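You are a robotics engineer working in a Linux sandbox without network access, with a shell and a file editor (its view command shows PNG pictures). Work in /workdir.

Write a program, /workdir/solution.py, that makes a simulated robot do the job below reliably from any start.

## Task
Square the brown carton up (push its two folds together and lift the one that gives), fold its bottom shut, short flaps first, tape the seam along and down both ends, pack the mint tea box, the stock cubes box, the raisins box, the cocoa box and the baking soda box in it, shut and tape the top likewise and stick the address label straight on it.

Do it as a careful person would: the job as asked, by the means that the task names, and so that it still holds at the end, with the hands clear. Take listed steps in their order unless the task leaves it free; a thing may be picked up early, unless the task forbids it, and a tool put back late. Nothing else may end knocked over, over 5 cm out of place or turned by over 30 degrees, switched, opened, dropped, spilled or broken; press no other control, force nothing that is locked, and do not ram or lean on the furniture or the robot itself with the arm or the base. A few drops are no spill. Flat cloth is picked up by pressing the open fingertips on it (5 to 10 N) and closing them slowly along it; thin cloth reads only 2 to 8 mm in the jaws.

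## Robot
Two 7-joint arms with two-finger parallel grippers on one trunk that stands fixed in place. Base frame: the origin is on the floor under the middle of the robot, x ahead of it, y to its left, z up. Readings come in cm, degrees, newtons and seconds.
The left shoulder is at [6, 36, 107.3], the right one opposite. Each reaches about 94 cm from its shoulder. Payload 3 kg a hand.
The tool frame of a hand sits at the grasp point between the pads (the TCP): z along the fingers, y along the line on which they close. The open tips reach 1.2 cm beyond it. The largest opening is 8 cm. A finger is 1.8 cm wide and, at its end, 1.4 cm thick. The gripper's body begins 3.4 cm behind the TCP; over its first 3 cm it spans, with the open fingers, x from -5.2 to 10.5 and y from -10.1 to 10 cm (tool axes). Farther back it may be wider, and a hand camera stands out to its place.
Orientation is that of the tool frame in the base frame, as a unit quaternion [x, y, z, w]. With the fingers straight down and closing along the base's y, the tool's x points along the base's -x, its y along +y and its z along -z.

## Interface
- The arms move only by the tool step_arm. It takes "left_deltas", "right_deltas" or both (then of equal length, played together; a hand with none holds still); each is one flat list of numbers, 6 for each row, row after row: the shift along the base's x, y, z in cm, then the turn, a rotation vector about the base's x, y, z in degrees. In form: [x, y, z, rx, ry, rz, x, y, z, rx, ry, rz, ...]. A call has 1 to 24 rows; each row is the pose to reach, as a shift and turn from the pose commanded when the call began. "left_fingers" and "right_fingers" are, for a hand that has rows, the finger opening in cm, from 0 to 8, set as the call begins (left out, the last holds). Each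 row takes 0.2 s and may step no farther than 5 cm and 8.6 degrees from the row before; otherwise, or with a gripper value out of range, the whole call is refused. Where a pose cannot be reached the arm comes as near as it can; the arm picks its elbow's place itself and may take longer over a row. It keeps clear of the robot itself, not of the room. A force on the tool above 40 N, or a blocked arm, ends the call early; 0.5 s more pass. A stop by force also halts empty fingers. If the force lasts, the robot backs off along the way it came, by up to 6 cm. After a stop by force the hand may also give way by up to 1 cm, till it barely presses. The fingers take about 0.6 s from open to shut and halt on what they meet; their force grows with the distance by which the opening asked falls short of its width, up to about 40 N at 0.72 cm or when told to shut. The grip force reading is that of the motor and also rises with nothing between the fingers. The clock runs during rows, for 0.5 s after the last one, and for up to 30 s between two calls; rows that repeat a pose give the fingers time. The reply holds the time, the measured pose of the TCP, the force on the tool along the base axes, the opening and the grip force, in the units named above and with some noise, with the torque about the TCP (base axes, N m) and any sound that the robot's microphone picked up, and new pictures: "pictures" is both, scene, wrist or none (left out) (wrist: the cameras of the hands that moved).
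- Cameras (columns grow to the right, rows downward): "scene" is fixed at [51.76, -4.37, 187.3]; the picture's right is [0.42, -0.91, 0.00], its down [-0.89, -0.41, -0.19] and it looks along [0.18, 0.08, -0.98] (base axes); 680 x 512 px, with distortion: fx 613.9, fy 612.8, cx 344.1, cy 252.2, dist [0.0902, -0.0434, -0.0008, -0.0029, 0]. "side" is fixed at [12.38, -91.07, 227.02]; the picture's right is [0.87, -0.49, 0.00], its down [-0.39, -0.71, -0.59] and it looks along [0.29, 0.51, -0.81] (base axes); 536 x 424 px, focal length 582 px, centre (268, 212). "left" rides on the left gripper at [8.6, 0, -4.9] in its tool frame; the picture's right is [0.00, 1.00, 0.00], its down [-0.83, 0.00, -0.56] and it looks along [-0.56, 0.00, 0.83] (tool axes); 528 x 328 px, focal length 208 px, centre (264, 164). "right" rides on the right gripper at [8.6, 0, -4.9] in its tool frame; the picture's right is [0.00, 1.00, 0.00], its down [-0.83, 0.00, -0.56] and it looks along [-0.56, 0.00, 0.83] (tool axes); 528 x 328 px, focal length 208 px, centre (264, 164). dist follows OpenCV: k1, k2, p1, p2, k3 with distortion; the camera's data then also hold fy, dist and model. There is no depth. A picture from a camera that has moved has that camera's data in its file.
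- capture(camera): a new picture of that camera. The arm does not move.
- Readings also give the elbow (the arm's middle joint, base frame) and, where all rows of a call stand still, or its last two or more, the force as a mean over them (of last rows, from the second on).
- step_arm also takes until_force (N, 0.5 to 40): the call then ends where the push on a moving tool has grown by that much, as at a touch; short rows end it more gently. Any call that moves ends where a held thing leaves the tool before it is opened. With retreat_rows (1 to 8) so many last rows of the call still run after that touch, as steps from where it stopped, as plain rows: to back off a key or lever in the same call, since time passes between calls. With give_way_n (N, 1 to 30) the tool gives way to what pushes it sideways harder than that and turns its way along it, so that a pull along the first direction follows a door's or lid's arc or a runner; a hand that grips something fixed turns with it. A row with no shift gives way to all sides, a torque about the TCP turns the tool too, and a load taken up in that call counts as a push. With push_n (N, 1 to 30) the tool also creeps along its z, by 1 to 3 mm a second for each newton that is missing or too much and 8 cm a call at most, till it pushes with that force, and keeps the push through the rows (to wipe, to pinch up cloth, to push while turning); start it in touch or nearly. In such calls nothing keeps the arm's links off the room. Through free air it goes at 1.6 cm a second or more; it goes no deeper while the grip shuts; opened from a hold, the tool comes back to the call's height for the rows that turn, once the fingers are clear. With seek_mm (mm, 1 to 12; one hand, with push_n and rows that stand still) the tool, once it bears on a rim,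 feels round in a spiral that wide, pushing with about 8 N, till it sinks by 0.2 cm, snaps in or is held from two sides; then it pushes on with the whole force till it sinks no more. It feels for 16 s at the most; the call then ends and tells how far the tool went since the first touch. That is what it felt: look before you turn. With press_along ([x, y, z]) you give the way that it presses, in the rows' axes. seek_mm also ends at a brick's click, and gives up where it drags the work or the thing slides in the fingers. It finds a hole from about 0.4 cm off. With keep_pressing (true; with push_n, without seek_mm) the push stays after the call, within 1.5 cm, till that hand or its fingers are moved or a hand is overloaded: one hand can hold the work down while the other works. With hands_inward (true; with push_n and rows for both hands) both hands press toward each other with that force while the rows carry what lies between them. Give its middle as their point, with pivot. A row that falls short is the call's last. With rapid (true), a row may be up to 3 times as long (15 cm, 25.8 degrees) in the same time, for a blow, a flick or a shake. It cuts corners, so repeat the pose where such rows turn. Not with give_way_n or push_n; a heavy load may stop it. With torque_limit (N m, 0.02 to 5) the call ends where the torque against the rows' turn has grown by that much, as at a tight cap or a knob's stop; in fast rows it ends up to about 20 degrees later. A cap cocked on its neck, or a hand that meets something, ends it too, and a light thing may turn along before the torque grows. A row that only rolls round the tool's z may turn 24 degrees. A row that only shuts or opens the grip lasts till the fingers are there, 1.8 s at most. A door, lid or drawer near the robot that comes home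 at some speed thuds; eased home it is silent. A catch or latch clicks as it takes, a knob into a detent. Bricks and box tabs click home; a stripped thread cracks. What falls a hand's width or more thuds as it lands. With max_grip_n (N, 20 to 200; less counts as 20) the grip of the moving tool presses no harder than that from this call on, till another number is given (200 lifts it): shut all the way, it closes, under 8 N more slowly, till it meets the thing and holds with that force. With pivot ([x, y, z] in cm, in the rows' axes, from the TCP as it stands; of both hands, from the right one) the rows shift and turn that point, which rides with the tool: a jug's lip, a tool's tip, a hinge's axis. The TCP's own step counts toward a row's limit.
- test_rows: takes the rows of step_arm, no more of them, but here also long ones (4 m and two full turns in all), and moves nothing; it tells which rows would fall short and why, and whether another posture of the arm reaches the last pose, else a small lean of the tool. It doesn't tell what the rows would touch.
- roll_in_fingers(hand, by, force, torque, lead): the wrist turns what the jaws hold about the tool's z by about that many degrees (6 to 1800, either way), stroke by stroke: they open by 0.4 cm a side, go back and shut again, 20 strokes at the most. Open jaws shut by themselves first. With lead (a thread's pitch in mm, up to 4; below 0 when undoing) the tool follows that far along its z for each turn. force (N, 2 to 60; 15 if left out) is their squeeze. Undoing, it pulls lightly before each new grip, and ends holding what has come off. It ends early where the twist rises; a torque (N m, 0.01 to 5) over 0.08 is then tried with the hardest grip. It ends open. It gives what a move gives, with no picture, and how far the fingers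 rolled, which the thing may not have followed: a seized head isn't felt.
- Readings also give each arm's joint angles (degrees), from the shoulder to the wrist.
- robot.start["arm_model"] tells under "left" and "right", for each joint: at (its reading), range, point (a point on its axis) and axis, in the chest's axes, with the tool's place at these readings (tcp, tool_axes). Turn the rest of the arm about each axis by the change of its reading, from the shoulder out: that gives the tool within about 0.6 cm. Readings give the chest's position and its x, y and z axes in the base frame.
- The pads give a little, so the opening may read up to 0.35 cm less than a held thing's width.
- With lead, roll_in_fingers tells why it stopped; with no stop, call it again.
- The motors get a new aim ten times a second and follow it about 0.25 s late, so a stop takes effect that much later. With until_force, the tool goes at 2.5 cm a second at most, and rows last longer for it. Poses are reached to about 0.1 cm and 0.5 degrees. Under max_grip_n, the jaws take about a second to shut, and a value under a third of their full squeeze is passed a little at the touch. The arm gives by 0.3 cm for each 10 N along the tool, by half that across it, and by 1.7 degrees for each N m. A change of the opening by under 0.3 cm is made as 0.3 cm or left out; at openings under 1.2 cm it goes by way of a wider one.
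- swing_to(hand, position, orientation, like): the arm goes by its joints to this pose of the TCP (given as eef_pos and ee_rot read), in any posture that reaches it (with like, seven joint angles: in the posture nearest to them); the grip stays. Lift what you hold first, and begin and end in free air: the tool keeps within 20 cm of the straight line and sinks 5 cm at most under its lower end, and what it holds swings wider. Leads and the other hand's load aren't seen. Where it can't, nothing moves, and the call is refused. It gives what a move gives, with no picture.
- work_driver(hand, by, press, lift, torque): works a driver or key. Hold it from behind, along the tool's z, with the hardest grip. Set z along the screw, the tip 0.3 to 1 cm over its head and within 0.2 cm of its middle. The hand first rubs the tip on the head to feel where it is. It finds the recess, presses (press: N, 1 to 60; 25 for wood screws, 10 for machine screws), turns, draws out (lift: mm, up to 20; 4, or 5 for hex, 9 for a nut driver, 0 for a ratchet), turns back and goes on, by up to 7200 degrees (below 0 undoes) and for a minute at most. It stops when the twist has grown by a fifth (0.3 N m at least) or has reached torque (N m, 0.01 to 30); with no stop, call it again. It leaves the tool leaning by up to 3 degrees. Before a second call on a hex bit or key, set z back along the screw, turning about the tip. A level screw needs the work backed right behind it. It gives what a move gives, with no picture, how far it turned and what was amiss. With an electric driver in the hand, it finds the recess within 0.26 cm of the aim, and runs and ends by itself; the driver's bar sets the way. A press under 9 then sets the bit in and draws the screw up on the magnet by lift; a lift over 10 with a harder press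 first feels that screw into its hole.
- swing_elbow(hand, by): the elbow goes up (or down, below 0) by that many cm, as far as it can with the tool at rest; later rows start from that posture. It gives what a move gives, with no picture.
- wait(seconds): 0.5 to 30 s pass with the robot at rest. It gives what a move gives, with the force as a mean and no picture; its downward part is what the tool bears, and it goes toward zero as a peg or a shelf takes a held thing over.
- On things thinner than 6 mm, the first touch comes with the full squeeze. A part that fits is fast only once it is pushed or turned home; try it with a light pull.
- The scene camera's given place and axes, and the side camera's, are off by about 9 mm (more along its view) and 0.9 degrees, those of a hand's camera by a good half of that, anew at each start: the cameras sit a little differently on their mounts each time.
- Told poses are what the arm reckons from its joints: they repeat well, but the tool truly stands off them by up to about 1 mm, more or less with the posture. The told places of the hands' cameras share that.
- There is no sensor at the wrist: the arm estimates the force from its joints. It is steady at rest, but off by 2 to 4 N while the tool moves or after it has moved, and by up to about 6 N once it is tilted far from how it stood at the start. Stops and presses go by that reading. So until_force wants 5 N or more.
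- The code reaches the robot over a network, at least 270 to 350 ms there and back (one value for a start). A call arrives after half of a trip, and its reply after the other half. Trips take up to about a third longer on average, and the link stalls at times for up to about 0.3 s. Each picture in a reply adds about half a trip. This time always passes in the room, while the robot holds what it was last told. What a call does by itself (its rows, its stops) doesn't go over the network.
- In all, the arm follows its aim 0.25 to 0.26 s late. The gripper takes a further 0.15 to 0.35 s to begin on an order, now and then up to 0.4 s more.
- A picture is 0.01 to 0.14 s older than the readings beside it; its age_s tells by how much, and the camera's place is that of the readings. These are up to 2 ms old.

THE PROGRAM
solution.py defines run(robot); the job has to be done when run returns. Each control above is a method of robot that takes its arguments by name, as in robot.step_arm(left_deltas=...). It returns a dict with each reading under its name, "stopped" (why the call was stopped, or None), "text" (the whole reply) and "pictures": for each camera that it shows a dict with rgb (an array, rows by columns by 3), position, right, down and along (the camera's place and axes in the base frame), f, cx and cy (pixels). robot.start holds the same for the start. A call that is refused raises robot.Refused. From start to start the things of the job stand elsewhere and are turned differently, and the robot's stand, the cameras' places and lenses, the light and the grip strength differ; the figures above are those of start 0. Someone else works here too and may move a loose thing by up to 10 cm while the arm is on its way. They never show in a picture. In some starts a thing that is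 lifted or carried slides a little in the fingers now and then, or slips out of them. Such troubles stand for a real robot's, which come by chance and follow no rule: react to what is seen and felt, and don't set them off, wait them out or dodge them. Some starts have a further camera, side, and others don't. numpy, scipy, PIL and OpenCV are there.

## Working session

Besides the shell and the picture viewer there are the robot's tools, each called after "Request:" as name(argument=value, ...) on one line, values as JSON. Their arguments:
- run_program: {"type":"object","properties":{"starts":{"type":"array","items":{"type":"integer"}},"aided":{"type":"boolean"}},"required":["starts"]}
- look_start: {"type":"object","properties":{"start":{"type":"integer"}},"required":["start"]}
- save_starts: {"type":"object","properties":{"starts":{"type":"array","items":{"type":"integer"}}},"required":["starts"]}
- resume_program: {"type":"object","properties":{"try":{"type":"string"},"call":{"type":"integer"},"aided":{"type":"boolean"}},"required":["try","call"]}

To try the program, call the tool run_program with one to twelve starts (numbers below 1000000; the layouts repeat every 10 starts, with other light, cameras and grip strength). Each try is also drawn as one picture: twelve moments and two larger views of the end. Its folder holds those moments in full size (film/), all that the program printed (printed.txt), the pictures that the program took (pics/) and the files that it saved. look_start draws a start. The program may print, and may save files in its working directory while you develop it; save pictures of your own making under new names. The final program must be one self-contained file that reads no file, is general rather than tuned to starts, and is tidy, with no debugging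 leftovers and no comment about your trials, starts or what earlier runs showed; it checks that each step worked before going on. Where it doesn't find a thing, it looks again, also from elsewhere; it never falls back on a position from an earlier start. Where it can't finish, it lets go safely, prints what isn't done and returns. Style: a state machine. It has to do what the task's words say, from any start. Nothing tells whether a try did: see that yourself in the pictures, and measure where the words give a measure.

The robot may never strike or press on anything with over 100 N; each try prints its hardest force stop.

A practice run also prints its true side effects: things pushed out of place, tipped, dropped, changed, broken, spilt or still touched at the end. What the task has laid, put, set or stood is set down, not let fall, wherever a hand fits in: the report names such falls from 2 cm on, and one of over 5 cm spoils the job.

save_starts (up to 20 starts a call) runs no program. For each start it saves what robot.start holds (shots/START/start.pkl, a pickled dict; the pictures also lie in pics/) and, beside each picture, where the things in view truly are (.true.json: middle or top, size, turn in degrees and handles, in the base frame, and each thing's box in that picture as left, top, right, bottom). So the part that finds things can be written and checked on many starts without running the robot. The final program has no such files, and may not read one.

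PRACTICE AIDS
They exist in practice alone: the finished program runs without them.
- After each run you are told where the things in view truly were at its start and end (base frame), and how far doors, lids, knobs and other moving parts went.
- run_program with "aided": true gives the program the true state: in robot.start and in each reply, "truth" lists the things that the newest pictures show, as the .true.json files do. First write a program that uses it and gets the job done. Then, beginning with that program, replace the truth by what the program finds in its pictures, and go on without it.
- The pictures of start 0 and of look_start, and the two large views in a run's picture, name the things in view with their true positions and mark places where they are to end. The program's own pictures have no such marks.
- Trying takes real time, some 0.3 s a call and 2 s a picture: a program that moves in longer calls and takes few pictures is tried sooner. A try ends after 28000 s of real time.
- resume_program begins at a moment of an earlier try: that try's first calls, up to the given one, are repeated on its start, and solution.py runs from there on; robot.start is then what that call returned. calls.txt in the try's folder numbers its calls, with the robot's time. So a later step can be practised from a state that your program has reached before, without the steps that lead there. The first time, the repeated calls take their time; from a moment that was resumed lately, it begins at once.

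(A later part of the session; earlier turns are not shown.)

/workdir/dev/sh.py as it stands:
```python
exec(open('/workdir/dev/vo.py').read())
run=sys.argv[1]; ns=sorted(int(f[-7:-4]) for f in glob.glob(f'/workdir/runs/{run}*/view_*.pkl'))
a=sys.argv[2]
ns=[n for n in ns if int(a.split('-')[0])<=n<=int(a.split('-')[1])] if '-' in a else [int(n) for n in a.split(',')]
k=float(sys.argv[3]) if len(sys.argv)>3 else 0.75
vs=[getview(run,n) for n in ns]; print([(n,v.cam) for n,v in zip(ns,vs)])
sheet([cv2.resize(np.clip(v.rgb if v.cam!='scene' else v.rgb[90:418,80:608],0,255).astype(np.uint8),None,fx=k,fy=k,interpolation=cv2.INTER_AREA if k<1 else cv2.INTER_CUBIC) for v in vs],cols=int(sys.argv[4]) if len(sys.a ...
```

```bash
cd /workdir; sed -n 1,420p src/e_job.py
```

```text
# ----------------------------------------------------------------------------------------------------------- the job

STEPS = ("square the carton up", "fold its bottom shut", "tape its bottom", "pack the boxes", "fold its top shut",
         "tape its top", "stick the label on")
TRIES = 4
SEAM = -17
LABEL_PLACE = pose((0, 3.4, TOP))
PACK_LEAN = 26
HOVER = 8
END = LONG / 2 + CARD
STACKS = {"mint tea": 1, "stock cubes": -1, "raisins": -1, "cocoa": 1, "baking soda": -1}
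LABEL_PITCH = 42
SPREAD_OPEN = (-48, -22, -48, -22)
Held = collections.namedtuple("Held", "thing origin width opening")
TURN_OVER_POSTURES = {"left": [10, 25, 0, 112, 77, 56, -138], "right": [17, 30, 3, 103, 77, 52, -132]}


def inward_of(flap):
    return turn(Z, 90 * flap) @ Y


def leaning(flap, lean, camera):
    """Fingers down with the camera to this side, and the wrist leant out over a flap's hinge."""
    return turn(np.cross(inward_of(flap), Z), lean) @ axes(-Z, camera)


def flap_contact(flap, angle, reach, face=1):
    """A point on a flap's outer (1) or inner (-1) face and the normal there, in the carton's frame."""
    inward = inward_of(flap)
    hinge = -inward * (WIDE, LONG)[flap % 2] / 2 + Z * (LONG_HINGE, SHORT_HINGE)[flap % 2]
    outside = Z * sin(angle) - inward * cos(angle)
    return hinge + reach * (inward * sin(angle) + Z * cos(angle)) + outside * CARD * (face > 0), face * outside


def level_slope(corner):
    """The slope of the lower long wall at which both folds of a half-opened carton are equally high."""
    return np.degrees(np.arctan2(WIDE * sin(corner), LONG + WIDE * cos(corner)))


def on_folds(corner, slope, squeeze, slide=0.0, sink=0.0, lean=(0, 0)):
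    """Both hands on the folds of a carton that is being opened, in the frame of the flat carton on the table."""
    low = np.array([0, (WIDE - LONG) / 2 + slide, CARD - sink])
    out = Y * (0.3 * sin(corner / 2) - squeeze)
    left = low + LONG * np.array([0, cos(slope), sin(slope)]) + out
    right = low + WIDE * np.array([0, -cos(corner - slope), sin(corner - slope)]) - out
    upright = {"left": axes(-Z, Y), "right": turn(Z, -70) @ DOWN}
    tilt = {"left": turn(X, -lean[0]), "right": turn(X, lean[1])}
    return {"left": pose(left + tilt["left"] @ [0, 0.9, 1.0], tilt["left"] @ upright["left"]),
            "right": pose(right + tilt["right"] @ [0, -1.32, 0.5], tilt["right"] @ upright["right"])}


def gun_at(x, height, tilt):
    """The tape gun with its roller over the seam, this high above the top; tilt 0 points it straight down."""
    R = axes(-Y, sin(tilt) * X - cos(tilt) * Z)
    return pose(np.array([x, 0, TOP + height]) - R @ ROLLER, R)


def on_long_walls(turned, squeeze, lift):
    """Both hands on the long walls of a carton that is being turned over, in the frame of its place on the table."""
    height = np.interp(turned, [0, 180], [BOTTOM_UP - 1.6, UPRIGHT + 1.6]) - TABLE + lift
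    hands = {}
    for hand, side in SIDES.items():
        R = turn(Y, turned) @ axes(-side * Y, -Z) @ turn(Y, np.interp(turned, [0, 180], [36, -30]))
        hands[hand] = tip_on(R, np.array([0, side * (WIDE / 2 + CARD - squeeze), height]), side * Y)
    return hands


def on_label(past, height):
    """The hand with its fingertips this far past the label's near end and this high above it, in the label's frame."""
    R = turn(Y, -LABEL_PITCH) @ axes(-Z, -Y)
    return pose(np.array([past - LABEL_LONG / 2, 0, height]) - TIP * R[:, 2], R)


def ways_of(frame, stances):
    return {hand: [frame @ stance[hand] for stance in stances] for hand in stances[0]}


def goals_of(frame, stance):
    return {hand: frame @ T for hand, T in stance.items()}


class Job:
    """Each state is a method that does one step, checks it and returns the next state."""

    def __init__(self, robot):
        self.arms = Arms(robot)
        self.lenses = {camera: np.zeros(7) for camera in ("scene",) + HANDS}
        self.carton = Carton([70, 4, 0, 2, 0, 0, 0, 0])
        self.gun, self.label = Gun([66, -25, 0]), Label([66, -38, 0])
        self.boxes = [Box(name, [72, 30, 0]) for name in BOXES]
        self.packed, self.held, self.steps = [], {}, list(STEPS)
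        self.edge = self.left_limit = self.spot = self.gun_grasp = None

    # Looking

    def view(self, camera):
        picture = self.arms.robot.capture(camera=camera)["pictures"][camera]
        return View(picture, self.lenses[camera], self.arms.solids(forearms=camera == "scene"))

    def things(self):
        return [self.carton, self.gun, self.label] + self.boxes

    def obstacles(self, *but):
        return [solid for thing in self.things() if thing not in but for solid in thing.solids()]

    def floor(self):
        """A height at which a hand passes over everything."""
        return np.vstack(self.obstacles())[:, 2].max() + 2.5

    def travel(self, goals, **options):
        self.arms.travel(goals, self.floor(), **options)

    def park(self, *hands):
        self.travel({hand: pose((36, 34 * SIDES[hand], 106), DOWN) for hand in hands or HANDS})

    def views_from(self, target, stations):
        """The views of hands that look at the target from these azimuths (each to its own side), elevations and distances."""
        goals = {}
        for hand, (azimuth, elevation, away) in stations.items():
            tries = (view_pose(target, SIDES[hand] * (azimuth + by), elevation - by / 4, away + by / 5) for by in range(0, 80, 10))
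            goals[hand] = next((T for T in tries if self.arms.reaches(hand, T)), None)
        goals = {hand: self.arms.raised(hand, T, self.floor()) for hand, T in goals.items() if T is not None}
        self.travel(goals)
        return [self.view(hand) for hand in goals]

    def look_for(self, thing, views, hands, radius=14):
        """Finds a thing in these views, or else from above and from other sides."""
        taken = self.carton.solids() + self.gun.solids() if thing in self.boxes else []
        if locate(thing, views, radius, taken):
            return
        self.park()
        views = [self.view("scene")]
        for station in (None, (160, 55, 34), (110, 45, 34)):
            if station:
                views += self.views_from(thing.pose()[:3, 3], {hand: station for hand in hands})
            if locate(thing, views[::-1], 28, taken):
                return
        raise Trouble(f"the {thing.name} is not to be seen")

    def look_at_carton(self, corner=3.0, flaps=(6, 6, 6, 6)):
        """Measures the carton from both sides; corner and flaps say how far those angles may be from the expected."""
        self.carton.spread[3:] = corner, *flaps
        middle = self.carton.pose()[:3, 3]
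        views = self.views_from(middle, {hand: (120 + side * self.carton.numbers[2], 42, 36) for hand, side in SIDES.items()})
        views.insert(0, self.view("scene"))
        self.look_for(self.carton, views, HANDS)
        return views

    def approach_carton(self, stance, **options):
        """Takes the hands to a stance at the carton and makes sure from there that the carton has stayed in its place."""
        self.travel(stance(), **options)
        if fit(self.carton.shape, self.carton.numbers, self.carton.spread / 20, [self.view("scene")], reaches=(3, 3))[1] < LIKELY:
            self.look_at_carton()
            self.travel(stance(), **options)

    def flat_frame(self, numbers=None):
        return level(*(self.carton.numbers if numbers is None else numbers)[:3], TABLE)

    # Holding

    def take(self, hand, thing, width, opening):
        """Shuts the fingers on a thing of this width and notes where it came from."""
        T = self.arms.aim[hand]
        self.held[hand] = Held(thing, T, width, opening)
        self.arms.load[hand] = [apply(np.linalg.inv(T), solid) for solid in thing.solids()]
        self.arms.grip(hand, 0)
        expect(self.holds(hand), f"the {thing.name} is not in the fingers")

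    def holds(self, hand):
        return abs(self.arms.read(hand, "opening") - self.held[hand].width) < min(0.6, self.held[hand].width - 0.08)

    def let_go(self, hand):
        self.arms.load[hand] = []
        self.arms.grip(hand, self.held.pop(hand).opening)

    def set_down(self, hand, T):
        """Carries what the hand holds to this pose of the hand, lowers it until it stands, lets go and rises."""
        self.travel({hand: shifted(T, Z * 3)}, step=3.5, degrees=7)
        expect(self.holds(hand), f"the {self.held[hand].thing.name} has left the fingers")
        self.arms.attempt({hand: shifted(T, -Z * 1.5)}, step=0.2, until_force=7)
        self.let_go(hand)
        self.arms.shift([hand], Z * 5, step=2)

    # Boxes

    def grasps(self, box, packing):
        """Poses of the left hand round a box, in its frame, with their openings. For packing it is taken by its ends."""
        for lean in (PACK_LEAN,) if packing else (0, 15, 28, 40, 50, -15):
            for quarter in (1, 3) if packing else range(4):
                R = turn(Z, 90 * quarter) @ turn(Y, -lean) @ axes(-Z, X)
                tips = turn(Z, 90 * quarter) @ [-0.6 * packing, 0, box.size[2] / 2 - min(1.8, box.size[2] - 1.3)]
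                yield pose(tips - TIP * R[:, 2], R), min(box.size[1 - quarter % 2] + 2, 8)

    def can_take(self, T, opening, obstacles):
        above = shifted(T, Z * HOVER)
        return (apply(T, np.vstack(hand_solids(opening)))[:, 2].min() > TABLE + 0.4 and self.arms.reaches("left", T, above)
                and clearance(hand_at(opening, T, above), obstacles) > 0.5)

    def usable_grasps(self, box, packing, obstacles, numbers=None):
        return (grasp for grasp in self.grasps(box, packing) if self.can_take(box.pose(numbers) @ grasp[0], grasp[1], obstacles))

    def pick(self, box, grasp, opening):
        """Looks at the box from just above and takes it, unless it turns out to stand elsewhere."""
        before = box.pose()
        self.travel({"left": shifted(before @ grasp, Z * HOVER)}, opening=opening)
        self.look_for(box, [self.view("left")], ["left"])
        if np.max(np.divide(gap(before, box.pose()), (1.5, 10))) > 1 or gap(self.arms.aim["left"], before @ grasp)[0] > HOVER + 1:
            return False
        T = box.pose() @ grasp
        self.arms.move({"left": [shifted(T, Z * 5), shifted(T, Z * 3)]}, step=2)
        self.arms.move({"left": T}, step=0.6, until_force=10)
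        self.take("left", box, np.abs(grasp[:3, 1]) @ box.size, opening)
        self.arms.shift(["left"], Z * 5, step=2)
        return True

    def move_aside(self, box, keep_out):
        """Sets a box down clear of the solids to keep out of, and where the hand can take it for packing."""
        others, opened = self.obstacles(box), self.opened_carton().solids()
        later = self.obstacles(box, self.carton) + opened
        places = [np.array([x, y, 0]) for x in np.arange(self.edge + 6, 86, 2.0) for y in np.arange(self.left_limit, self.spot[1] + 18, -2.0)]
        places.sort(key=lambda place: np.hypot(*(place - box.numbers)[:2]) - 2 * min(place[1] - self.spot[1], 28))
        grasps = list(self.usable_grasps(box, False, others))
        expect(grasps, f"the {box.name} box cannot be reached")
        for room, place, yaw in itertools.product((3, 1), places, (0, 180, 45, -135, -45, 135, 90, -90)):
            numbers = place + [0, 0, yaw]
            if clearance(box.solids(numbers), others + keep_out) > room and any(self.usable_grasps(box, True, later, numbers)):
                for grasp, opening in grasps:
                    if self.can_take(box.pose(numbers) @ grasp, opening, others):
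                        if self.pick(box, grasp, opening):
                            self.set_down("left", box.pose(numbers) @ grasp)
                            box.numbers = numbers
                        return
        raise Trouble(f"there is no room for the {box.name} box")

    def opened_carton(self):
        return Carton([*self.spot, 90, *SPREAD_OPEN], UPRIGHT)

    def opening_room(self, numbers):
        """The room that the flat carton takes up on its way to this place, and the hands at its folds there."""
        frame, slab = self.flat_frame(numbers), centred(HIGH + 2 * FLAP, LONG + WIDE, 1.5) + Z * 0.75
        room = [np.vstack([apply(self.flat_frame(), slab), apply(frame, slab)])]
        for stance in (on_folds(2, 0, -1.2), on_folds(98, 0.5, 0, slide=-11, lean=(38, 8))):
            room += hand_at(4, frame @ stance["left"]) + hand_at(0, frame @ stance["right"])
        return room

    def opening_place(self):
        """The place for the flat carton that needs the least moving about."""
        here = self.carton.numbers[:3]
        fixed = self.gun.solids() + self.label.solids()
        places = [here] + [np.array([x, y, 0]) for x in np.arange(self.spot[0], 72, 2.0) for y in np.arange(-6, 20, 2.0)]
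        best, least = None, np.inf
        for place in sorted(places, key=lambda place: np.hypot(*(place - here)[:2])):
            cost = np.hypot(*(place - here)[:2]) + abs(place[2]) / 2
            if cost < least and abs(place[2]) < 10 and place[1] > -7:
                room = self.opening_room(place)
                if clearance(room[1:], fixed) > 0.6 and clearance(room[:1], fixed) >= min(1, clearance(self.opening_room(here)[:1], fixed) - 0.2):
                    cost += 12 * sum(clearance(box.solids(), room) < 1 for box in self.boxes)
                    best, least = (place, cost) if cost < least else (best, least)
        expect(best is not None, "there is no room to open the carton")
        return best

    # States

    def survey(self):
        """Finds the flat carton, sets the cameras right by it, and finds everything else."""
        for lens in self.lenses.values():
            lens[:] = 0
        self.arms.travel({hand: pose((36, 34 * side, 106), DOWN) for hand, side in SIDES.items()}, 100, opening=8)
        views = [self.view("scene")]
        places = search(views[0], self.carton.shape, self.carton.numbers, 25, self.carton.turns)
        if places:
            self.carton.numbers = places[0][0]
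        middle = self.carton.pose()[:3, 3]
        near, beside, above = (165, 50, 36), (100, 36, 40), (135, 68, 30)
        for stations in ((near, beside), (beside, near), (beside, above), (above, beside)):
            views += self.views_from(middle, dict(zip(HANDS, stations)))
        if not places:
            self.look_for(self.carton, views[::-1], HANDS, radius=25)
        for reaches in ((20, 20, 14, 14, 9, 9, 6), (4, 3, 3)):
            for hand in HANDS:
                centre_on_fingers([view for view in views if view.lens is self.lenses[hand]])
            self.carton.numbers, support = fit(self.carton.shape, self.carton.numbers, self.carton.spread, views, self.lenses, reaches)
        expect(support > SURE, "the views of the flat carton do not agree")
        for thing in self.things()[1:]:
            self.look_for(thing, views[:1], ["left" if thing in self.boxes else "right"], radius=27)
        self.edge = front_edge(views[0], self.things())
        self.left_limit = max(box.numbers[1] for box in self.boxes)
        self.spot = np.array([max(min(self.edge + 13, 64), self.edge + 9), max(self.gun.numbers[1] + 22, -1), SEAM])
        return self.make_room

    def make_room(self):
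        """Moves the boxes aside that stand in the carton's way, or that the open carton would hide."""
        for _ in range(2 * len(self.boxes)):
            work = apply(level(*self.spot, TABLE), block((-16, 20), (-13, 14), (0, 20)))
            keep_out = self.opening_room(self.opening_place()) + [work]
            hidden = self.opened_carton().solids()
            in_the_way = [box for box in self.boxes if clearance(box.solids(), keep_out) < 1 or not any(self.usable_grasps(box, False, hidden))]
            if not in_the_way:
                return self.slide_flat
            self.move_aside(max(in_the_way, key=lambda box: any(self.usable_grasps(box, False, self.obstacles(box)))), keep_out)
        raise Trouble("boxes are still in the way")

    def slide_flat(self):
        """Slides the flat carton to where both hands get at its folds."""
        place = self.opening_place()
        if np.array_equal(place, self.carton.numbers[:3]):
            return self.square_up

        def stance(numbers, height):
            return goals_of(self.flat_frame(numbers), {hand: pose((-2, 11.5 * side, height + 2.2 - 0.1 * side), axes(-Z, side * Y))
                                                       for hand, side in SIDES.items()})

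        self.approach_carton(lambda: stance(self.carton.numbers, 8), opening=0)
        start = self.carton.numbers[:3]
        self.arms.move(stance(start, 1.4), step=2)
        self.arms.move(stance(start, 0), step=0.5, hold=2)
        self.arms.move(ways_of(np.eye(4), [stance(start + share * (place - start), 0) for share in (0.25, 0.5, 0.75, 1)]), step=1, degrees=2)
        self.arms.shift(HANDS, Z * 6)
        self.carton.numbers[:3] = place
        self.look_at_carton(corner=0.1, flaps=(0.1,) * 4)
        return self.make_room

    def square_up(self):
        """Pushes the folds together, lifts the left one, bends the carton past square and lays it on a long wall."""
        self.approach_carton(lambda: goals_of(shifted(self.flat_frame(), Z * 8), on_folds(2, 0, -1.2)), opening={"left": 4, "right": 0})
        frame = self.flat_frame()

        def opened(corner):
            return on_folds(corner, max(13, level_slope(corner)), squeeze=np.interp(corner, [15, 40], [0.6, 0.1]),
                            slide=np.interp(corner, [40, 125], [0, -11]), sink=np.interp(corner, [20, 50], [0, 0.8]),
                            lean=(np.interp(corner, [50, 125], [0, 38]), np.interp(corner, [50, 125], [0, 18])))

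        def laid(share):
            corner = 102 - 4 * share
            hands = on_folds(corner, level_slope(corner) * (1 - share) + 0.5 * share, 0.2, -11, 0.8 * (1 - share), (38, 18 - 10 * share))
            return {"left": shifted(hands["left"], Z * max(2.3 - hands["left"][2, 3], 0)), "right": shifted(hands["right"], -Z * 0.8 * share)}

        gently = dict(step=1.2, degrees=4)
        self.arms.move(goals_of(frame, on_folds(2, 0, -1.2)), step=2.5)
        self.arms.move(goals_of(frame, on_folds(2, 0, 0.6)), hold=2, **gently)
        self.arms.move(ways_of(frame, [on_folds(2 + slope, slope, 0.6) for slope in (0.5, 1, 2, 3, 5, 7, 9, 11, 13)]), **gently)
        self.arms.move(ways_of(frame, [opened(corner) for corner in range(18, 133, 3)]), **gently)
        self.arms.wait(12)
        self.arms.move(ways_of(frame, [opened(132) | on_folds(corner, level_slope(corner), 0.2, -11, 0.8, (38, 18)) for corner in range(126, 101, -6)]
                               + [laid(share) for share in np.linspace(0, 1, 12)[1:]]), hold=2, **gently)
        self.arms.shift(["right"], frame[:3, :3] @ [0, -4, 1], step=1.5)
        self.arms.shift(["left"], frame[:3, :3] @ [0, 2, 4], step=1.5)
        self.carton.numbers[:4] = *apply(frame, [0, -3.5, 0])[:2], self.carton.numbers[2], 90
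        self.look_at_carton(corner=12)
        expect(abs(self.carton.numbers[3] - 90) < 15, "the carton is not square")
        return self.stand_up

    def stand_up(self):
        """Takes the lying carton by a flap and stands it on its place, bottom up."""
        def grasp():
            x, y, _ = WIDE / 2 * np.array([cos(self.carton.numbers[3]), sin(self.carton.numbers[3]), 0])
            return pose((x, y + CARD / 2, 10.3), axes(-Z, X))

        self.park("left")
        self.approach_carton(lambda: {"right": self.carton.pose() @ shifted(grasp(), Z * 6)}, opening=3.5)
        lying, held = self.carton.pose(), grasp()
        self.arms.move({"right": lying @ held}, step=2)
        self.take("right", self.carton, CARD, 3.5)

        def at(x, y, height, pitch, yaw):
            return pose((x, y, height), turn(Z, yaw) @ turn(Y, pitch) @ LYING) @ held

        x, y, _ = self.spot
        near = min(x, 62)
        self.arms.shift(["right"], Z * 6, step=1.5)
        self.arms.move({"right": [at(near, y, 89, 0, 0), at(near, y, 90.5, 30, 0), at(near, y, 90.5, 60, 0), at(near, y, 89, 90, 0)]}, step=2, degrees=6)
        self.arms.move({"right": [at(near + share * (x - near), y, 88.5, 90, share * (SEAM - 90)) for share in (0.25, 0.5, 0.75, 1)]}, degrees=6)
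        self.arms.move({"right": at(x, y, BOTTOM_UP - 0.05, 90, SEAM - 90)}, step=0.5, hold=2)
        self.let_go("right")
        self.arms.shift(["right"], Z * 6)
        self.carton = Carton([*self.spot, self.carton.numbers[3], 0, 0, 0, 0], BOTTOM_UP)
        self.look_at_carton(corner=6)
        self.done("square the carton up")
        return self.fold_short_flaps

    def fold_short_flaps(self):
        """Bends both short flaps well past level and holds them there, so that they stay about level."""
        def stance(angle, back=0.0):
            hands = {}
            for hand, flap in (("right", 1), ("left", 3)):
                point, normal = flap_contact(flap, angle, np.interp(angle, [-10, 0, 45, 90, 135], [6.8, 6.2, 5.0, 3.8, 3.9]))
                leans = (leaning(flap, lean, SIDES[hand] * Y) for lean in range(15, -41, -5))
                hands[hand] = self.arms.first_reached(hand, (
                    self.carton.pose() @ tip_on(R, point + back * normal, normal, 8, np.sign(R[:, 1] @ inward_of(flap))) for R in leans))
            return hands

        first = min(self.carton.numbers[5], self.carton.numbers[7], 0)
        self.approach_carton(lambda: {hand: shifted(T, Z * 5) for hand, T in stance(first, 2).items()}, opening=8)
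        self.arms.move(stance(first, 2), step=2.5)
        self.arms.move(ways_of(np.eye(4), [stance(angle) for angle in [*np.arange(first, 152, 10), 156, 163]]), step=1.5, degrees=5)
        self.arms.wait(8)
        self.arms.move(ways_of(np.eye(4), [stance(angle) for angle in range(150, 79, -10)] + [stance(80, 10)]), step=2, degrees=5)
        self.carton.numbers[[5, 7]] = 95
        self.look_at_carton()
        return self.fold_long_flaps

    def fold_long_flaps(self):
        """Folds both long flaps shut and holds them there, so that they stay more than half shut."""
        def stance(angle, back=0.0):
            hands = {}
            for hand, flap in (("right", 0), ("left", 2)):
                point, normal = flap_contact(flap, angle, 4.5)
                hands[hand] = self.carton.pose() @ tip_on(leaning(flap, 35, -inward_of(flap)), point + back * normal, normal, 6)
            return hands

        first = min(self.carton.numbers[4], self.carton.numbers[6], 0)
        self.approach_carton(lambda: {hand: shifted(T, Z * 7) for hand, T in stance(first, 3).items()}, opening=6)
        self.arms.move(stance(first, 3), step=2.5)
        self.arms.move(ways_of(np.eye(4), [stance(angle) for angle in [*np.arange(first, 91, 10), 95]]), step=1.5, hold=2)
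        self.arms.wait(5)
        self.arms.move({hand: shifted(self.arms.aim[hand], self.carton.pose()[:3, :3] @ [0, 5 * side, 9]) for hand, side in SIDES.items()}, step=2)
        self.carton.numbers[[4, 6]] = 52
        self.look_at_carton(flaps=(15, 0.1, 15, 0.1))
        expect(min(self.carton.numbers[[4, 6]]) > 40, "the long flaps stand too far open")
```

```bash
cd /workdir; sed -n 420,640p src/e_job.py; cat dev/build.py; cat dev/hook.py 2>/dev/null | head -80; ls dev
```

```text
        expect(min(self.carton.numbers[[4, 6]]) > 40, "the long flaps stand too far open")
        self.done("fold its top shut" if self.carton.height == UPRIGHT else "fold its bottom shut")
        return self.take_gun

    def take_gun(self):
        """Takes the tape gun by the front of its handle, as deep as the label's feeder lets the hand come."""
        for _ in range(3):
            before = self.gun.pose()
            self.travel({"right": before @ pose((5.6, 0, 12), DOWN)}, opening=5)
            self.look_for(self.gun, [self.view("right")], ["right"])
            if gap(before, self.gun.pose())[0] < 1.5:
                break
        grasps = [pose((5.6, 0, height), DOWN) for height in (0.0, 0.7, 1.4)]
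        self.gun_grasp = next((grasp for grasp in grasps if clearance(hand_at(5, self.gun.pose() @ grasp), self.label.solids()) > 0.3), grasps[-1])
        T = self.gun.pose() @ self.gun_grasp
        self.arms.move({"right": [shifted(T, Z * 8), shifted(T, Z * 3.5)]}, step=2.5)
        self.arms.move({"right": T}, step=0.6, until_force=10)
        self.take("right", self.gun, 2.2, 5)
        self.arms.shift(["right"], Z * 8, step=2)
        return self.tape

    def tape(self):
        """Rolls the tape up the far end, along the seam and down the near end while the left hand holds the flaps."""
        def roll(*places, **options):
            self.arms.move({"right": [self.carton.pose() @ gun_at(*place) @ self.gun_grasp for place in places]}, **options)

        def holding(place, height):
            R, x, y = place
            return self.carton.pose() @ tip_on(R, np.array([x, y, TOP + height]), Z, 4)

        near, far = (turn(Y, -15) @ DOWN, -9, 0), (turn(X, -45) @ axes(-Z, Y), 6, 5)
        self.approach_carton(lambda: {"right": self.carton.pose() @ gun_at(END + 5, 4, 0) @ self.gun_grasp}, step=3, degrees=6)
        left, depth = self.carton.pose()[:3, 1], 4.8
        self.travel({"left": holding(near, 7)}, opening=4)
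        self.arms.move({"left": holding(near, -0.5)}, step=1, hold=2)
        roll((END + 4, -depth, 0), step=2)
        roll((END + 1.75, -depth, 0), step=1, hold=2)
        roll((END + 0.2, -depth, 0), step=0.3, hold=2)
        roll((END + 0.2, 0, 0), step=0.6, hold=2)
        roll(*[(END - 0.1 + 0.3 * cos(by), 0.9 * sin(by), by / 11) for by in (22, 45, 67, 90)], (END - 7, 0.9, 8), step=0.6, degrees=3, hold=2)
        self.arms.move({"left": [holding(near, 4), shifted(holding(near, 4), 18 * left), shifted(holding(far, 5), 12 * left), holding(far, 2)]})
        self.arms.lift_elbow("left")
        self.arms.move({"left": holding(far, -0.8)}, step=0.7, hold=2)
        roll((END - 12, 1.0, 0), (0.3 - END, 1.0, 0), step=0.8, degrees=2, hold=2)
        roll((-END - 0.8, 1.6, 15), (-END - 2, 0.9, 40), (-END - 2.1, -0.9, 80), step=3, degrees=6)
        roll((-END - 0.45, -0.9, 80), step=0.5, hold=2)
        roll((-END - 0.45, -depth, 80), step=0.6, hold=2)
        roll((-END - 0.7, -depth, 58), (-END - 0.85, -depth, 35), step=3, degrees=6)
        roll((-END - 11, -depth, 35), step=2)
        self.arms.move({"left": [holding(far, 4), shifted(holding(far, 8), 18 * left)]})
        self.carton.numbers[4:] = 90
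        return self.return_gun

    def return_gun(self):
        self.set_down("right", self.held["right"].origin)
        return self.check_tape

    def check_tape(self):
        """Looks at the seam and at both ends, and has them taped again where tape is missing."""
        views = self.look_at_carton(flaps=(15, 0.1, 15, 0.1))
        expect(min(self.carton.numbers[[4, 6]]) > 72, "the long flaps are not shut")
        self.carton.numbers[4:] = 90
        self.travel({hand: self.arms.first_reached(hand, (
            self.carton.pose() @ pose(Z * (TOP + 8) - inward_of(flap) * (END + 1), leaning(flap, lean, -inward_of(flap)))
            for lean in range(0, -41, -5))) for hand, flap in (("right", 1), ("left", 3))}, opening=8)
        expect(not bare_places(self.carton, views + [self.view(hand) for hand in HANDS]), "tape is missing")
        self.done("tape its top" if self.carton.height == UPRIGHT else "tape its bottom")
        return self.take_label if self.carton.height == UPRIGHT else self.turn_over

    def turn_over(self):
        """Holds the carton between both hands, lifts it and rolls it over its ends."""
        self.approach_carton(lambda: goals_of(self.flat_frame(), on_long_walls(0, -3, 0)), opening=8, like=TURN_OVER_POSTURES)
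        frame = self.flat_frame()
        self.arms.move(goals_of(frame, on_long_walls(0, -0.3, 0)), step=1, hold=2)
        self.arms.move(goals_of(frame, on_long_walls(0, 0.4, 0)), step=0.4, hold=3)
        lifts = [(0, 2), (20, 5), *[(turned, 7.5) for turned in range(45, 136, 15)], (150, 7), (165, 5), (180, 2)]
        self.arms.move(ways_of(frame, [on_long_walls(turned, 0.4, lift) for turned, lift in lifts]), step=2, degrees=5, hold=2)
        self.arms.move(goals_of(frame, on_long_walls(180, 0.4, 0)), step=0.5, hold=2)
        self.arms.move(goals_of(frame, on_long_walls(180, -4, 0.1)), step=1.5)
        self.carton = Carton([*self.carton.numbers[:3], 180 - self.carton.numbers[3], 0, 0, 0, 0], UPRIGHT)
        self.look_at_carton()
        return self.spread_flaps

    def spread_flaps(self):
        """Bends the top flaps outward, so that the hand fits in with a box."""
        def stance(flaps, angle, back=0.0):
            hands = {}
            for hand, flap in zip(("right", "left"), flaps):
                point, normal = flap_contact(flap, angle, 5.3, face=-1)
                leans = (leaning(flap, lean, -X if flap % 2 else -inward_of(flap)) for lean in range(20, -41, -5))
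                hands[hand] = self.arms.first_reached(hand, (self.carton.pose() @ tip_on(R, point + back * normal, normal) for R in leans))
            return hands

        for flaps, last in (((0, 2), -80), ((1, 3), -42)):
            first = max(*self.carton.numbers[4:][list(flaps)], 0)
            self.approach_carton(lambda: {hand: shifted(T, Z * 6) for hand, T in stance(flaps, first, 2).items()}, opening=0)
            self.arms.move(stance(flaps, first, 2), step=2)
            self.arms.move(ways_of(np.eye(4), [stance(flaps, angle) for angle in np.linspace(first, last, 8)]), step=1.5, degrees=5)
            self.arms.wait(4)
            self.arms.move(ways_of(np.eye(4), [stance(flaps, 0.7 * last), stance(flaps, 0.45 * last, 1)]), step=1.5, degrees=5)
            self.carton.numbers[4:][list(flaps)] = 0.58 * last
        self.look_at_carton(flaps=(12,) * 4)
        expect(np.all(self.carton.numbers[4:] < (-30, -6, -30, -6)), "the flaps do not stay open")
        self.park("right")
        return self.pack

    def pack(self):
        """Puts the next box on one of two stacks in the carton's middle, where the short flaps pass them."""
        box = self.boxes[0]
        grasp, opening = next(self.usable_grasps(box, True, self.obstacles(box)), (None, None))
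        if grasp is None:
            self.move_aside(box, [])
            return self.pack
        if not self.pick(box, grasp, opening):
            return self.pack
        side = STACKS[box.name]
        below = sum(other.size[2] for other in self.packed if STACKS[other.name] == side)
        place = self.carton.pose() @ level(0, 3.3 * side, 0 if grasp[1, 0] * side > 0 else 180, CARD - TOP + below + box.size[2] / 2)
        self.set_down("left", place @ grasp)
        self.packed.append(self.boxes.pop(0))
        if self.boxes:
            return self.pack
        self.done("pack the boxes")
        self.look_at_carton()
        return self.fold_short_flaps

    def take_label(self):
        """Pinches the end of the label that stands out from its feeder and peels it off."""
        self.park()
        for _ in range(3):
            before = self.label.pose()
            self.travel({"right": before @ on_label(-2, 6)}, opening=3)
            self.look_for(self.label, [self.view("right")], ["right"])
            if gap(before, self.label.pose())[0] < 1.5:
                break
        T = self.label.pose()
        self.arms.move({"right": [T @ on_label(-2, 3), T @ on_label(-1.5, 1.2), T @ on_label(1.6, 0.1)]}, step=1)
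        self.arms.grip("right", 0)
        self.arms.move({"right": [T @ on_label(1.6, 1.5), T @ on_label(1.6, 5)]}, step=0.5)
        self.arms.move({"right": T @ on_label(-2, 14)}, step=1)
        return self.lay_label

    def lay_label(self):
        """Sets the label's far end on the carton, rolls the rest down and lets go."""
        self.approach_carton(lambda: {"right": self.carton.pose() @ LABEL_PLACE @ on_label(1.8, 12)})
        place = self.carton.pose() @ LABEL_PLACE
        self.arms.move({"right": [place @ on_label(*at) for at in ((4.5, 8), (4.3, 6.5), (3.2, 5), (2.6, 3.5), (2.2, 2.2))]}, step=0.5, hold=2)
        self.arms.grip("right", 2)
        self.arms.move({"right": place @ on_label(-3, 2.8)}, step=0.5)
        self.arms.move({"right": place @ on_label(-8, 8)}, step=2)
        return self.press_label

    def press_label(self):
        """Finds the label on the carton and presses it on from end to end."""
        views = self.look_at_carton(flaps=(0.1,) * 4)
        place = self.carton.pose() @ LABEL_PLACE
        label = Label([*place[:2, 3], yaw_of(place)], place[2, 3])
        expect(locate(label, views, 8, []), "the label is not on the carton")

        def touch(x, height):
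            return label.pose() @ pose((x, 0, TIP + height), DOWN)

        self.travel({"right": touch(5, 2)}, opening=3)
        for x in np.linspace(5, -5, 7):
            self.arms.move({"right": [touch(x, 1), touch(x, 0.2), touch(x, -0.5)]}, step=0.8, hold=3)
            self.arms.move({"right": touch(x, 1)}, step=0.8)
        expect(abs(wrap(label.numbers[2] - yaw_of(place))) < 8, "the label is not straight")
        self.done("stick the label on")
        return None

    # The machine

    def done(self, step):
        self.steps = [other for other in self.steps if other != step]

    def clear_hands(self):
        """Puts back what the hands hold and takes them away from the work."""
        self.arms.aim = {hand: self.arms.at(hand) for hand in HANDS}
        for hand in list(self.held):
            if self.holds(hand):
                self.set_down(hand, self.held[hand].origin)
            else:
                self.let_go(hand)
        self.park()

    def state_after_trouble(self, state):
        """Looks at how the carton stands now and returns the state to go on with."""
        if state in (self.survey, self.make_room, self.pack):
            return state
        self.look_at_carton(corner=12, flaps=(20,) * 4)
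        if not self.carton.height:
            return self.stand_up if abs(self.carton.numbers[3] - 90) < 15 else self.make_room
        if state in (self.fold_long_flaps, self.take_gun, self.tape, self.return_gun, self.check_tape):
            return self.take_gun if min(self.carton.numbers[[4, 6]]) > 40 else self.fold_long_flaps
        return state

    def run(self, state=None):
        state, troubles = state or self.survey, collections.Counter()
        try:
            while state:
                try:
                    state = state()
                except Trouble as trouble:
                    print(f"{state.__name__}: {trouble}")
                    troubles[state.__name__] += 1
                    self.clear_hands()
                    expect(troubles[state.__name__] < TRIES, "too many tries")
                    state = self.state_after_trouble(state)
            self.clear_hands()
        except Trouble as trouble:
            print(f"Giving up: {trouble}")
        print(f"Not done: {'; '.join(self.steps)}" if self.steps else "The carton is packed, taped and labelled.")


def run(robot):
    Job(robot).run()
#!/usr/bin/env python3
"""build.py [final] | [resume=run:call] [stop=a,b] [start=name] [patch=code] [quiet]"""
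import sys,glob,re,base64,zlib,py_compile
src=''.join(open(f).read() for f in sorted(glob.glob('/workdir/src/[a-z]_*.py')))
o=dict(a.split('=',1) if '=' in a else (a,1) for a in sys.argv[1:])
if o.get('patch','').startswith('@'): o['patch']=open(o['patch'][1:]).read()
if 'final' not in o:
    states=re.findall(r'    def (\w+)\(self\):',src[src.index('    # States'):src.index('    # The machine')])
    res=''
    if 'resume' in o:
        run,call=o['resume'].split(':')
        f=sorted(glob.glob(f'/workdir/runs/{run}*/state_{int(call):03d}_*.pkl') if call.isdigit() else glob.glob(f'/workdir/runs/{run}*/state_*_{call}.pkl'))[-1]
        print(f); res=base64.b64encode(zlib.compress(open(f,'rb').read())).decode()
    import pickle; src+=f"\nMODEL={pickle.load(open('/workdir/shots/1/start.pkl','rb'))['arm_model']!r}"
    src+=f"\nSTATES_={states!r}\nRESUME={res!r}\nSTOP={o.get('stop','').split(',')!r}\nSTART={o.get('start')!r}\nPATCH={o.get('patch','')!r}\nVERBOSE={'quiet' not in o}\n"+open('/workdir/dev/hook.py').read()
open('/workdir/solution.py','w').write(src); py_compile.compile('/workdir/solution.py',doraise=True)

# ---- development only
import sys, pickle, base64, time, traceback, zlib
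np.set_printoptions(precision=1, suppress=True, linewidth=200)
class Proxy:
    def __init__(self, robot, calls=0):
        self.r, self.calls, self.start, self.Refused, self.truth = robot, calls, robot.start, robot.Refused, {}
        self.log = open("log.txt", "w")
    def __getattr__(self, name):
        f = getattr(self.r, name)
        def g(**kw):
            try: out = f(**kw)
            except self.Refused as e:
                self.calls += 1; self.log.write(f"#{self.calls} {name} REFUSED {e}\n"); raise
            self.calls += 1
            for t in out.get("truth", []) or []: self.truth[t["name"]] = t
            s = f"#{self.calls} {name} " + " ".join(f"{k}={v}" for k, v in kw.items() if "deltas" not in k and k not in ("position", "orientation", "like"))
            if name != "capture":
                s += f" t={out['clock']}"
                for h in HANDS:
                    if h + "_deltas" in kw or kw.get("hand") == h or name == "wait":
                        s += f" |{h[0]} n={len(kw.get(h + '_deltas', [])) // 6} p={np.array(out[h+'_eef_pos'])} F={np.array(out[h+'_wrist_force'])} M={np.round(out[h+'_moment'],2).tolist()} o={out[h+'_opening']} q={np.round(out[h+'_joint angles']).astype(int).tolist()}"
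                s += " " + " ; ".join(l[:200] for l in out["text"].split("\n") if l and not l.startswith(("clock", "left_", "right_", "chest", "left joints", "right joints")))
            self.log.write(s + "\n"); self.log.flush()
            return out
        return g
_view = Job.view
def view(self, camera):
    P = self.arms.robot
    picture = P.capture(camera=camera)["pictures"][camera]
    solids = self.arms.solids(forearms=camera == "scene")
    pickle.dump(dict(picture=picture, camera=camera, solids=solids, lens=self.lenses[camera].copy(), truth=dict(P.truth), job=frozen(self)), open(f"view_{P.calls:03d}.pkl", "wb"))
    return View(picture, self.lenses[camera], solids)
Job.view = view
_fit = fit
def fit(shape, guess, spread, views, *a, **k):
    out = _fit(shape, guess, spread, views, *a, **k)
    if PROXY: PROXY.log.write(f"    fit {getattr(getattr(shape, '__self__', None), 'name', '?')} {len(views)} views {np.array(guess)} -> {out[0]} {out[1]:.2f}\n")
    return out
def frozen(o):
    if isinstance(o, (Job, Thing, Arms, Kinematics)):
        return ("obj", type(o).__name__, {k: frozen(v) for k, v in o.__dict__.items() if k not in ("robot", "reply")})
    if isinstance(o, Held): return ("held", o.thing.name, o[1:])
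    if isinstance(o, list): return [frozen(v) for v in o]
    if isinstance(o, dict): return {k: frozen(v) for k, v in o.items()}
    return o
def thawed(o):
    if isinstance(o, tuple) and len(o) == 3 and isinstance(o[0], str) and o[0] == "obj":
        t = object.__new__(globals()[o[1]]); t.__dict__.update({k: thawed(v) for k, v in o[2].items()}); return t
    if isinstance(o, list): return [thawed(v) for v in o]
    if isinstance(o, dict): return {k: thawed(v) for k, v in o.items()}
    return o
PROXY = None
class Halt(BaseException): pass
def watch(name):
    method = getattr(Job, name)
    def state(self):
        P = self.arms.robot
        pickle.dump((name, P.calls, frozen(self)), open(f"state_{P.calls:03d}_{name}.pkl", "wb"))
        if name in STOP and P.calls > FIRST: raise Halt
        P.log.write(f"== {name}\n"); t0 = time.process_time()
        try:
            return method(self)
        except Trouble as e:
            P.log.write(f"!! {e}\n"); raise
        finally:
            flaps = {"".join(w[0] for w in n.split()[2:]): round(t["now"]) for n, t in P.truth.items() if "now" in t and "carton" in n}
            P.log.write(f"   carton {self.carton.numbers} {flaps} cpu {time.process_time() - t0:.1f}\n")
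    state.__name__, state.__doc__ = name, method.__doc__
    setattr(Job, name, state)
for _name in STATES_: watch(_name)
def run(robot):
    global PROXY, FIRST
    if RESUME:
        name, FIRST, job = pickle.loads(zlib.decompress(base64.b64decode(RESUME)))
        PROXY = Proxy(robot, FIRST); job = thawed(job)
        job.arms.robot, job.arms.reply = PROXY, robot.start
        if "clock" not in robot.start: job.arms.reply = robot.wait(seconds=0.5); PROXY.calls += 1
        job.held = {h: Held(next(t for t in job.things() if t.name == v[1]), *v[2]) for h, v in job.__dict__.get("held", {}).items()}
        name = START or name
base.py
build.py
cam.py
devlib.py
e1.py
e10.py
e11.py
e12.py
e13.py
e14.py
e15.py
e16.py
e17.py
e18.py
e19.py
e2.py
e20.py
e21.py
e22.py
e23.py
e3.py
e4.py
e5.py
e6.py
e7.py
e8.py
e9.py
ed.py
fitcam.py
g1.py
g2.py
hook.py
kin.py
lay.py
lens.pkl
lg.sh
mk.sh
mont.py
off.py
p1.py
sh.py
st.sh
t.py
t2.py
t3.py
t4.py
t5.py
t6.py
t7.py
t8.py
t9.py
vo.py
```

```bash
cd /workdir/dev; cat lg.sh st.sh; ./lg.sh 048_start4 118 158 200
```

```text
#!/bin/bash
# lg.sh run(048_start0) from-call to-call [width] [q] : compact log
awk -v a=$2 -v b=$3 '/^#[0-9]+ /{n=substr($1,2)+0} n>=a&&n<=b' /workdir/runs/$1*/log.txt | grep -v " capture " | grep -v "^   carton" | sed -E 's/ t=[0-9.]+//; s/step_arm //; s/ +/ /g; s/\[ /[/g; s/left_fingers/lf/; s/right_fingers/rf/; s/stops so far: [0-9]+ ;//; s/\((left|right) hand\): the force on the tool changed.*/TOUCH/; s/out of reach, approached as far as the arm can/OOR/; s/the commanded pose.*//; s/ n=[0-9]+//g; s/\. /.0 /g; s/\(1 is at the shoulder\)//' | ( case "$5" in q) sed -E 's/ M=\[[^]]*\]//g';; m) sed -E 's/ q=\[[^]]*\]//g';; *) sed -E 's/ [qM]=\[[^]]*\]//g';; esac ) | cut -c1-${4:-220}
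#!/bin/bash
# st.sh run : states and troubles
for d in /workdir/runs/$1*; do echo -n "$(basename $d): "; awk '/^#[0-9]+ /{n=substr($1,2)+0} /^== /{printf "%s@%d ",$2,n} /^!! /{printf "[!!%d] ",n}' $d/log.txt; echo; done
 fit carton 3 views [64.6 0.4 -17.5 87.7 52.0 95.5 52.0 95.8] -> [64.7 0.5 -17.2 87.9 51.9 95.5 51.6 95.8] 0.85
== take_gun
#121 rf=5.0 |r p=[69.3 -21.2 89.0 ] F=[0.7 -0.9 -0.9] o=4.97 
 fit tape gun 1 views [63.7 -21.4 1.9] -> [63.8 -21.2 1.2] 0.74
#123 |r p=[69.3 -21.1 81.8] F=[-0.4 -0.6 0.1] o=4.97 
#124 until_force=10 |r p=[69.4 -21.2 78.3] F=[-0.2 -0.5 0.8] o=4.97 
#125 rf=0.0 |r p=[69.4 -21.2 78.3] F=[-2.0 -0.7 2.5] o=2.2 
#126 |r p=[69.3 -21.2 86.3] F=[-0.6 0.0 0.8] o=0.0 stopped in row 4 (right hand): the held thing left the tool; 
!! a move ended early: stopped in row 4 (right hand): the held thing left the tool; 
#127 rf=5.0 |r p=[69.3 -21.1 86.3] F=[-0.5 0.1 0.9] o=4.97 
#128 |l p=[36.0 34.0 106.] F=[0.2 0.4 -0.1] o=5.98 |r p=[36.0 -34.0 106.] F=[1.7 -0.1 -0.5] o=4.97 
#129 |l p=[60.8 17.2 108.1] F=[-1.4 0.5 1.3] o=5.98 |r p=[52.0 -11.2 108.0 ] F=[-0.3 0.6 0.4] o=4.97 
 fit carton 3 views [64.7 0.5 -17.2 87.9 51.9 95.5 51.6 95.8] -> [64.7 0.4 -17.1 87.6 52.2 98.9 51.6 87.2] 0.89
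== take_gun
#133 rf=5.0 |r p=[69.4 -21.1 88.9] F=[-1.0 -0.9 0.0 ] o=4.97 
 fit tape gun 1 views [63.8 -21.2 1.2] -> [61.7 -23.1 1.6] 0.89
#135 rf=5.0 |r p=[67.3 -22.9 88.9] F=[1.1 0.1 0.3] o=4.97 
 fit tape gun 1 views [61.7 -23.1 1.6] -> [61.8 -23.1 1.7] 0.74
#137 |r p=[67.4 -22.9 81.8] F=[0.1 0.4 0.6] o=4.97 
#138 until_force=10 |r p=[67.4 -22.8 80.8] F=[0.1 -0.6 0.3] o=4.93 stopped in row 3 TOUCH
!! a move ended early: stopped in row 3 TOUCH
#139 |l p=[36.0 34.0 106.] F=[1.1 -0.3 1.0 ] o=5.98 |r p=[36.1 -34.0 106.0 ] F=[0.0 -0.4 -0.9] o=4.97 
#140 |l p=[60.7 17.1 108.1] F=[-0.1 0.3 -0.3] o=5.98 |r p=[52.1 -11.3 108.0 ] F=[-0.8 -0.1 0.0 ] o=4.97 
 fit carton 3 views [64.7 0.4 -17.1 87.6 52.2 98.9 51.6 87.2] -> [64.6 0.5 -17.1 87.8 52.2 98.9 51.7 85.2] 0.87
== take_gun
#144 rf=5.0 |r p=[67.4 -23.0 88.9] F=[-0.9 -0.3 -1.0 ] o=4.97 
 fit tape gun 1 views [61.8 -23.1 1.7] -> [61.8 -23.1 1.7] 0.73
#146 |r p=[67.4 -23.0 81.8] F=[0.1 0.0 -0.2] o=4.97 
#147 until_force=10 |r p=[67.4 -22.9 80.9] F=[-0.4 -0.5 0.3] o=4.97 stopped in row 3 TOUCH
!! a move ended early: stopped in row 3 TOUCH
#148 |l p=[36.0 34.0 106.] F=[-1.4 -0.3 -0.2] o=5.98 |r p=[36.0 -34.0 105.9] F=[0.2 -1.7 0.0 ] o=4.97 
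#149 |l p=[60.8 17.3 108.0 ] F=[0.0 0.8 0.6] o=5.98 |r p=[52.0 -11.3 108.0 ] F=[-0.1 -0.6 0.0 ] o=4.97 
 fit carton 3 views [64.6 0.5 -17.1 87.8 52.2 98.9 51.7 85.2] -> [64.6 0.5 -17.1 87.7 52.2 98.6 51.5 85.6] 0.87
== take_gun
#153 rf=5.0 |r p=[67.4 -22.9 88.9] F=[-0.1 -1.5 0.6] o=4.97 
 fit tape gun 1 views [61.8 -23.1 1.7] -> [61.8 -23.1 1.7] 0.74
#155 |r p=[67.4 -22.9 81.8] F=[0.3 -0.6 0.3] o=4.97 
#156 until_force=10 |r p=[67.4 -22.9 80.9] F=[-0.9 -0.2 -1.2] o=4.97 stopped in row 4 TOUCH
!! a move ended early: stopped in row 4 TOUCH
#157 |l p=[36.0 34.0 106.] F=[0.8 0.6 -0.8] o=5.98 |r p=[36.0 -34.1 106.0 ] F=[1.2 0.9 -1.5] o=4.97 
```

```bash
cd /workdir/dev; sed -n 80,120p hook.py; ls /workdir/runs/048_start4 | head -30 | tr '\n' ' '; grep -n "step_arm" /workdir/runs/048_start4/calls.txt | sed -n 1,3p | cut -c1-200; awk '/^#126 /' /workdir/runs/048_start4/log.txt; ./lg.sh 048_start4 123 126 300 m; ./sh.py 048_start4 122,134,136,130 1 2
```

```text
        name = START or name
        PROXY.start = dict(job.arms.reply, arm_model=MODEL); fresh = Job(PROXY)
        job.arms.kinematics = fresh.arms.kinematics
        for a, b in [(job, fresh), (job.arms, fresh.arms), (job.gun, fresh.gun), (job.label, fresh.label), (job.carton, fresh.carton)] + [(box, Box(box.name, box.numbers)) for box in job.boxes + job.packed]:
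            for k, v in b.__dict__.items(): a.__dict__.setdefault(k, v)
    else:
        PROXY = Proxy(robot); job, name, FIRST = Job(PROXY), "survey", 0
    try:
        exec(PATCH, globals() | dict(job=job))
        job.run(getattr(job, name))
    except Halt: print("halted")
    except Exception: print(' < '.join(f'{f.name}:{f.line[:60]}' for f in traceback.extract_tb(sys.exc_info()[2])[::-1][:5]), repr(sys.exc_info()[1]))
calls.txt film film.png log.txt pics printed.txt solution.py state_000_survey.pkl state_014_make_room.pkl state_026_slide_flat.pkl state_036_make_room.pkl state_036_slide_flat.pkl state_046_make_room.pkl state_046_slide_flat.pkl state_056_make_room.pkl state_056_slide_flat.pkl state_066_make_room.pkl state_066_slide_flat.pkl state_066_square_up.pkl state_082_stand_up.pkl state_100_fold_short_flaps.pkl state_110_fold_long_flaps.pkl state_120_take_gun.pkl state_132_take_gun.pkl state_143_take_gun.pkl state_152_take_gun.pkl view_002.pkl view_004.pkl view_005.pkl view_007.pkl 1:1 2.5 s step_arm
3:3 6.5 s step_arm
6:6 10.1 s step_arm
#126 step_arm  t=266.4 |r n=4 p=[ 69.3 -21.2  86.3] F=[-0.6  0.   0.8] M=[0.06, -0.12, -0.06] o=0.0 q=[9, 33, 5, 104, -4, 43, 15] stopped in row 4 (right hand): the held thing left the tool; the commanded pose is now the measured one
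#123 |r p=[69.3 -21.1 81.8] F=[-0.4 -0.6 0.1] M=[-0.07, -0.14, -0.1] o=4.97 
#124 until_force=10 |r p=[69.4 -21.2 78.3] F=[-0.2 -0.5 0.8] M=[-0.03, -0.16, 0.13] o=4.97 
#125 rf=0.0 |r p=[69.4 -21.2 78.3] F=[-2.0 -0.7 2.5] M=[0.11, 0.13, 0.23] o=2.2 
#126 |r p=[69.3 -21.2 86.3] F=[-0.6 0.0 0.8] M=[0.06, -0.12, -0.06] o=0.0 stopped in row 4 (right hand): the held thing left the tool; 
!! a move ended early: stopped in row 4 (right hand): the held thing left the tool; bash: ./sh.py: Permission denied
```

View /workdir/v/a.png

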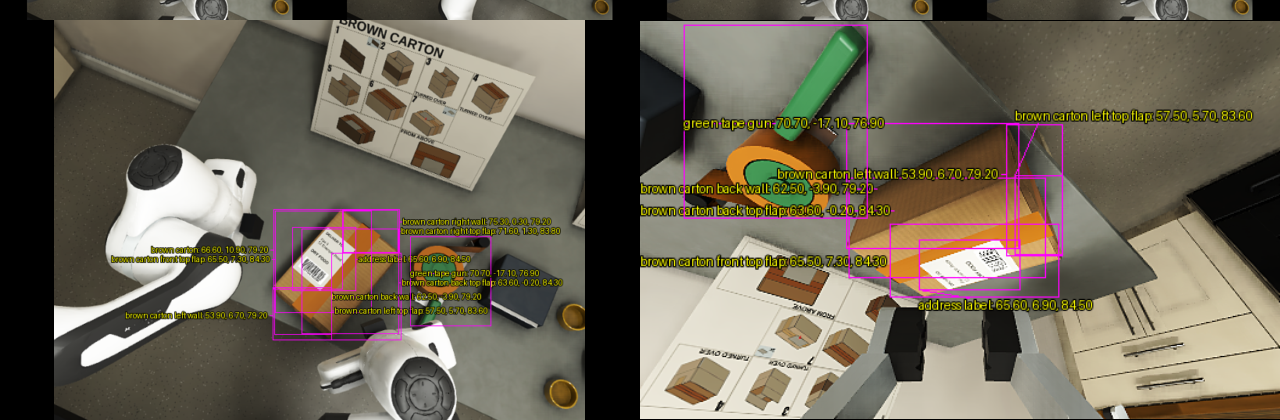

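```bash
cd /workdir/dev; chmod +x sh.py; head -3 sh.py; python3 sh.py 048_start4 122,134,136,130 1 2
```

```text
exec(open('/workdir/dev/vo.py').read())
run=sys.argv[1]; ns=sorted(int(f[-7:-4]) for f in glob.glob(f'/workdir/runs/{run}*/view_*.pkl'))
a=sys.argv[2]
[(122, 'right'), (134, 'right'), (136, 'right'), (130, 'left')]
```

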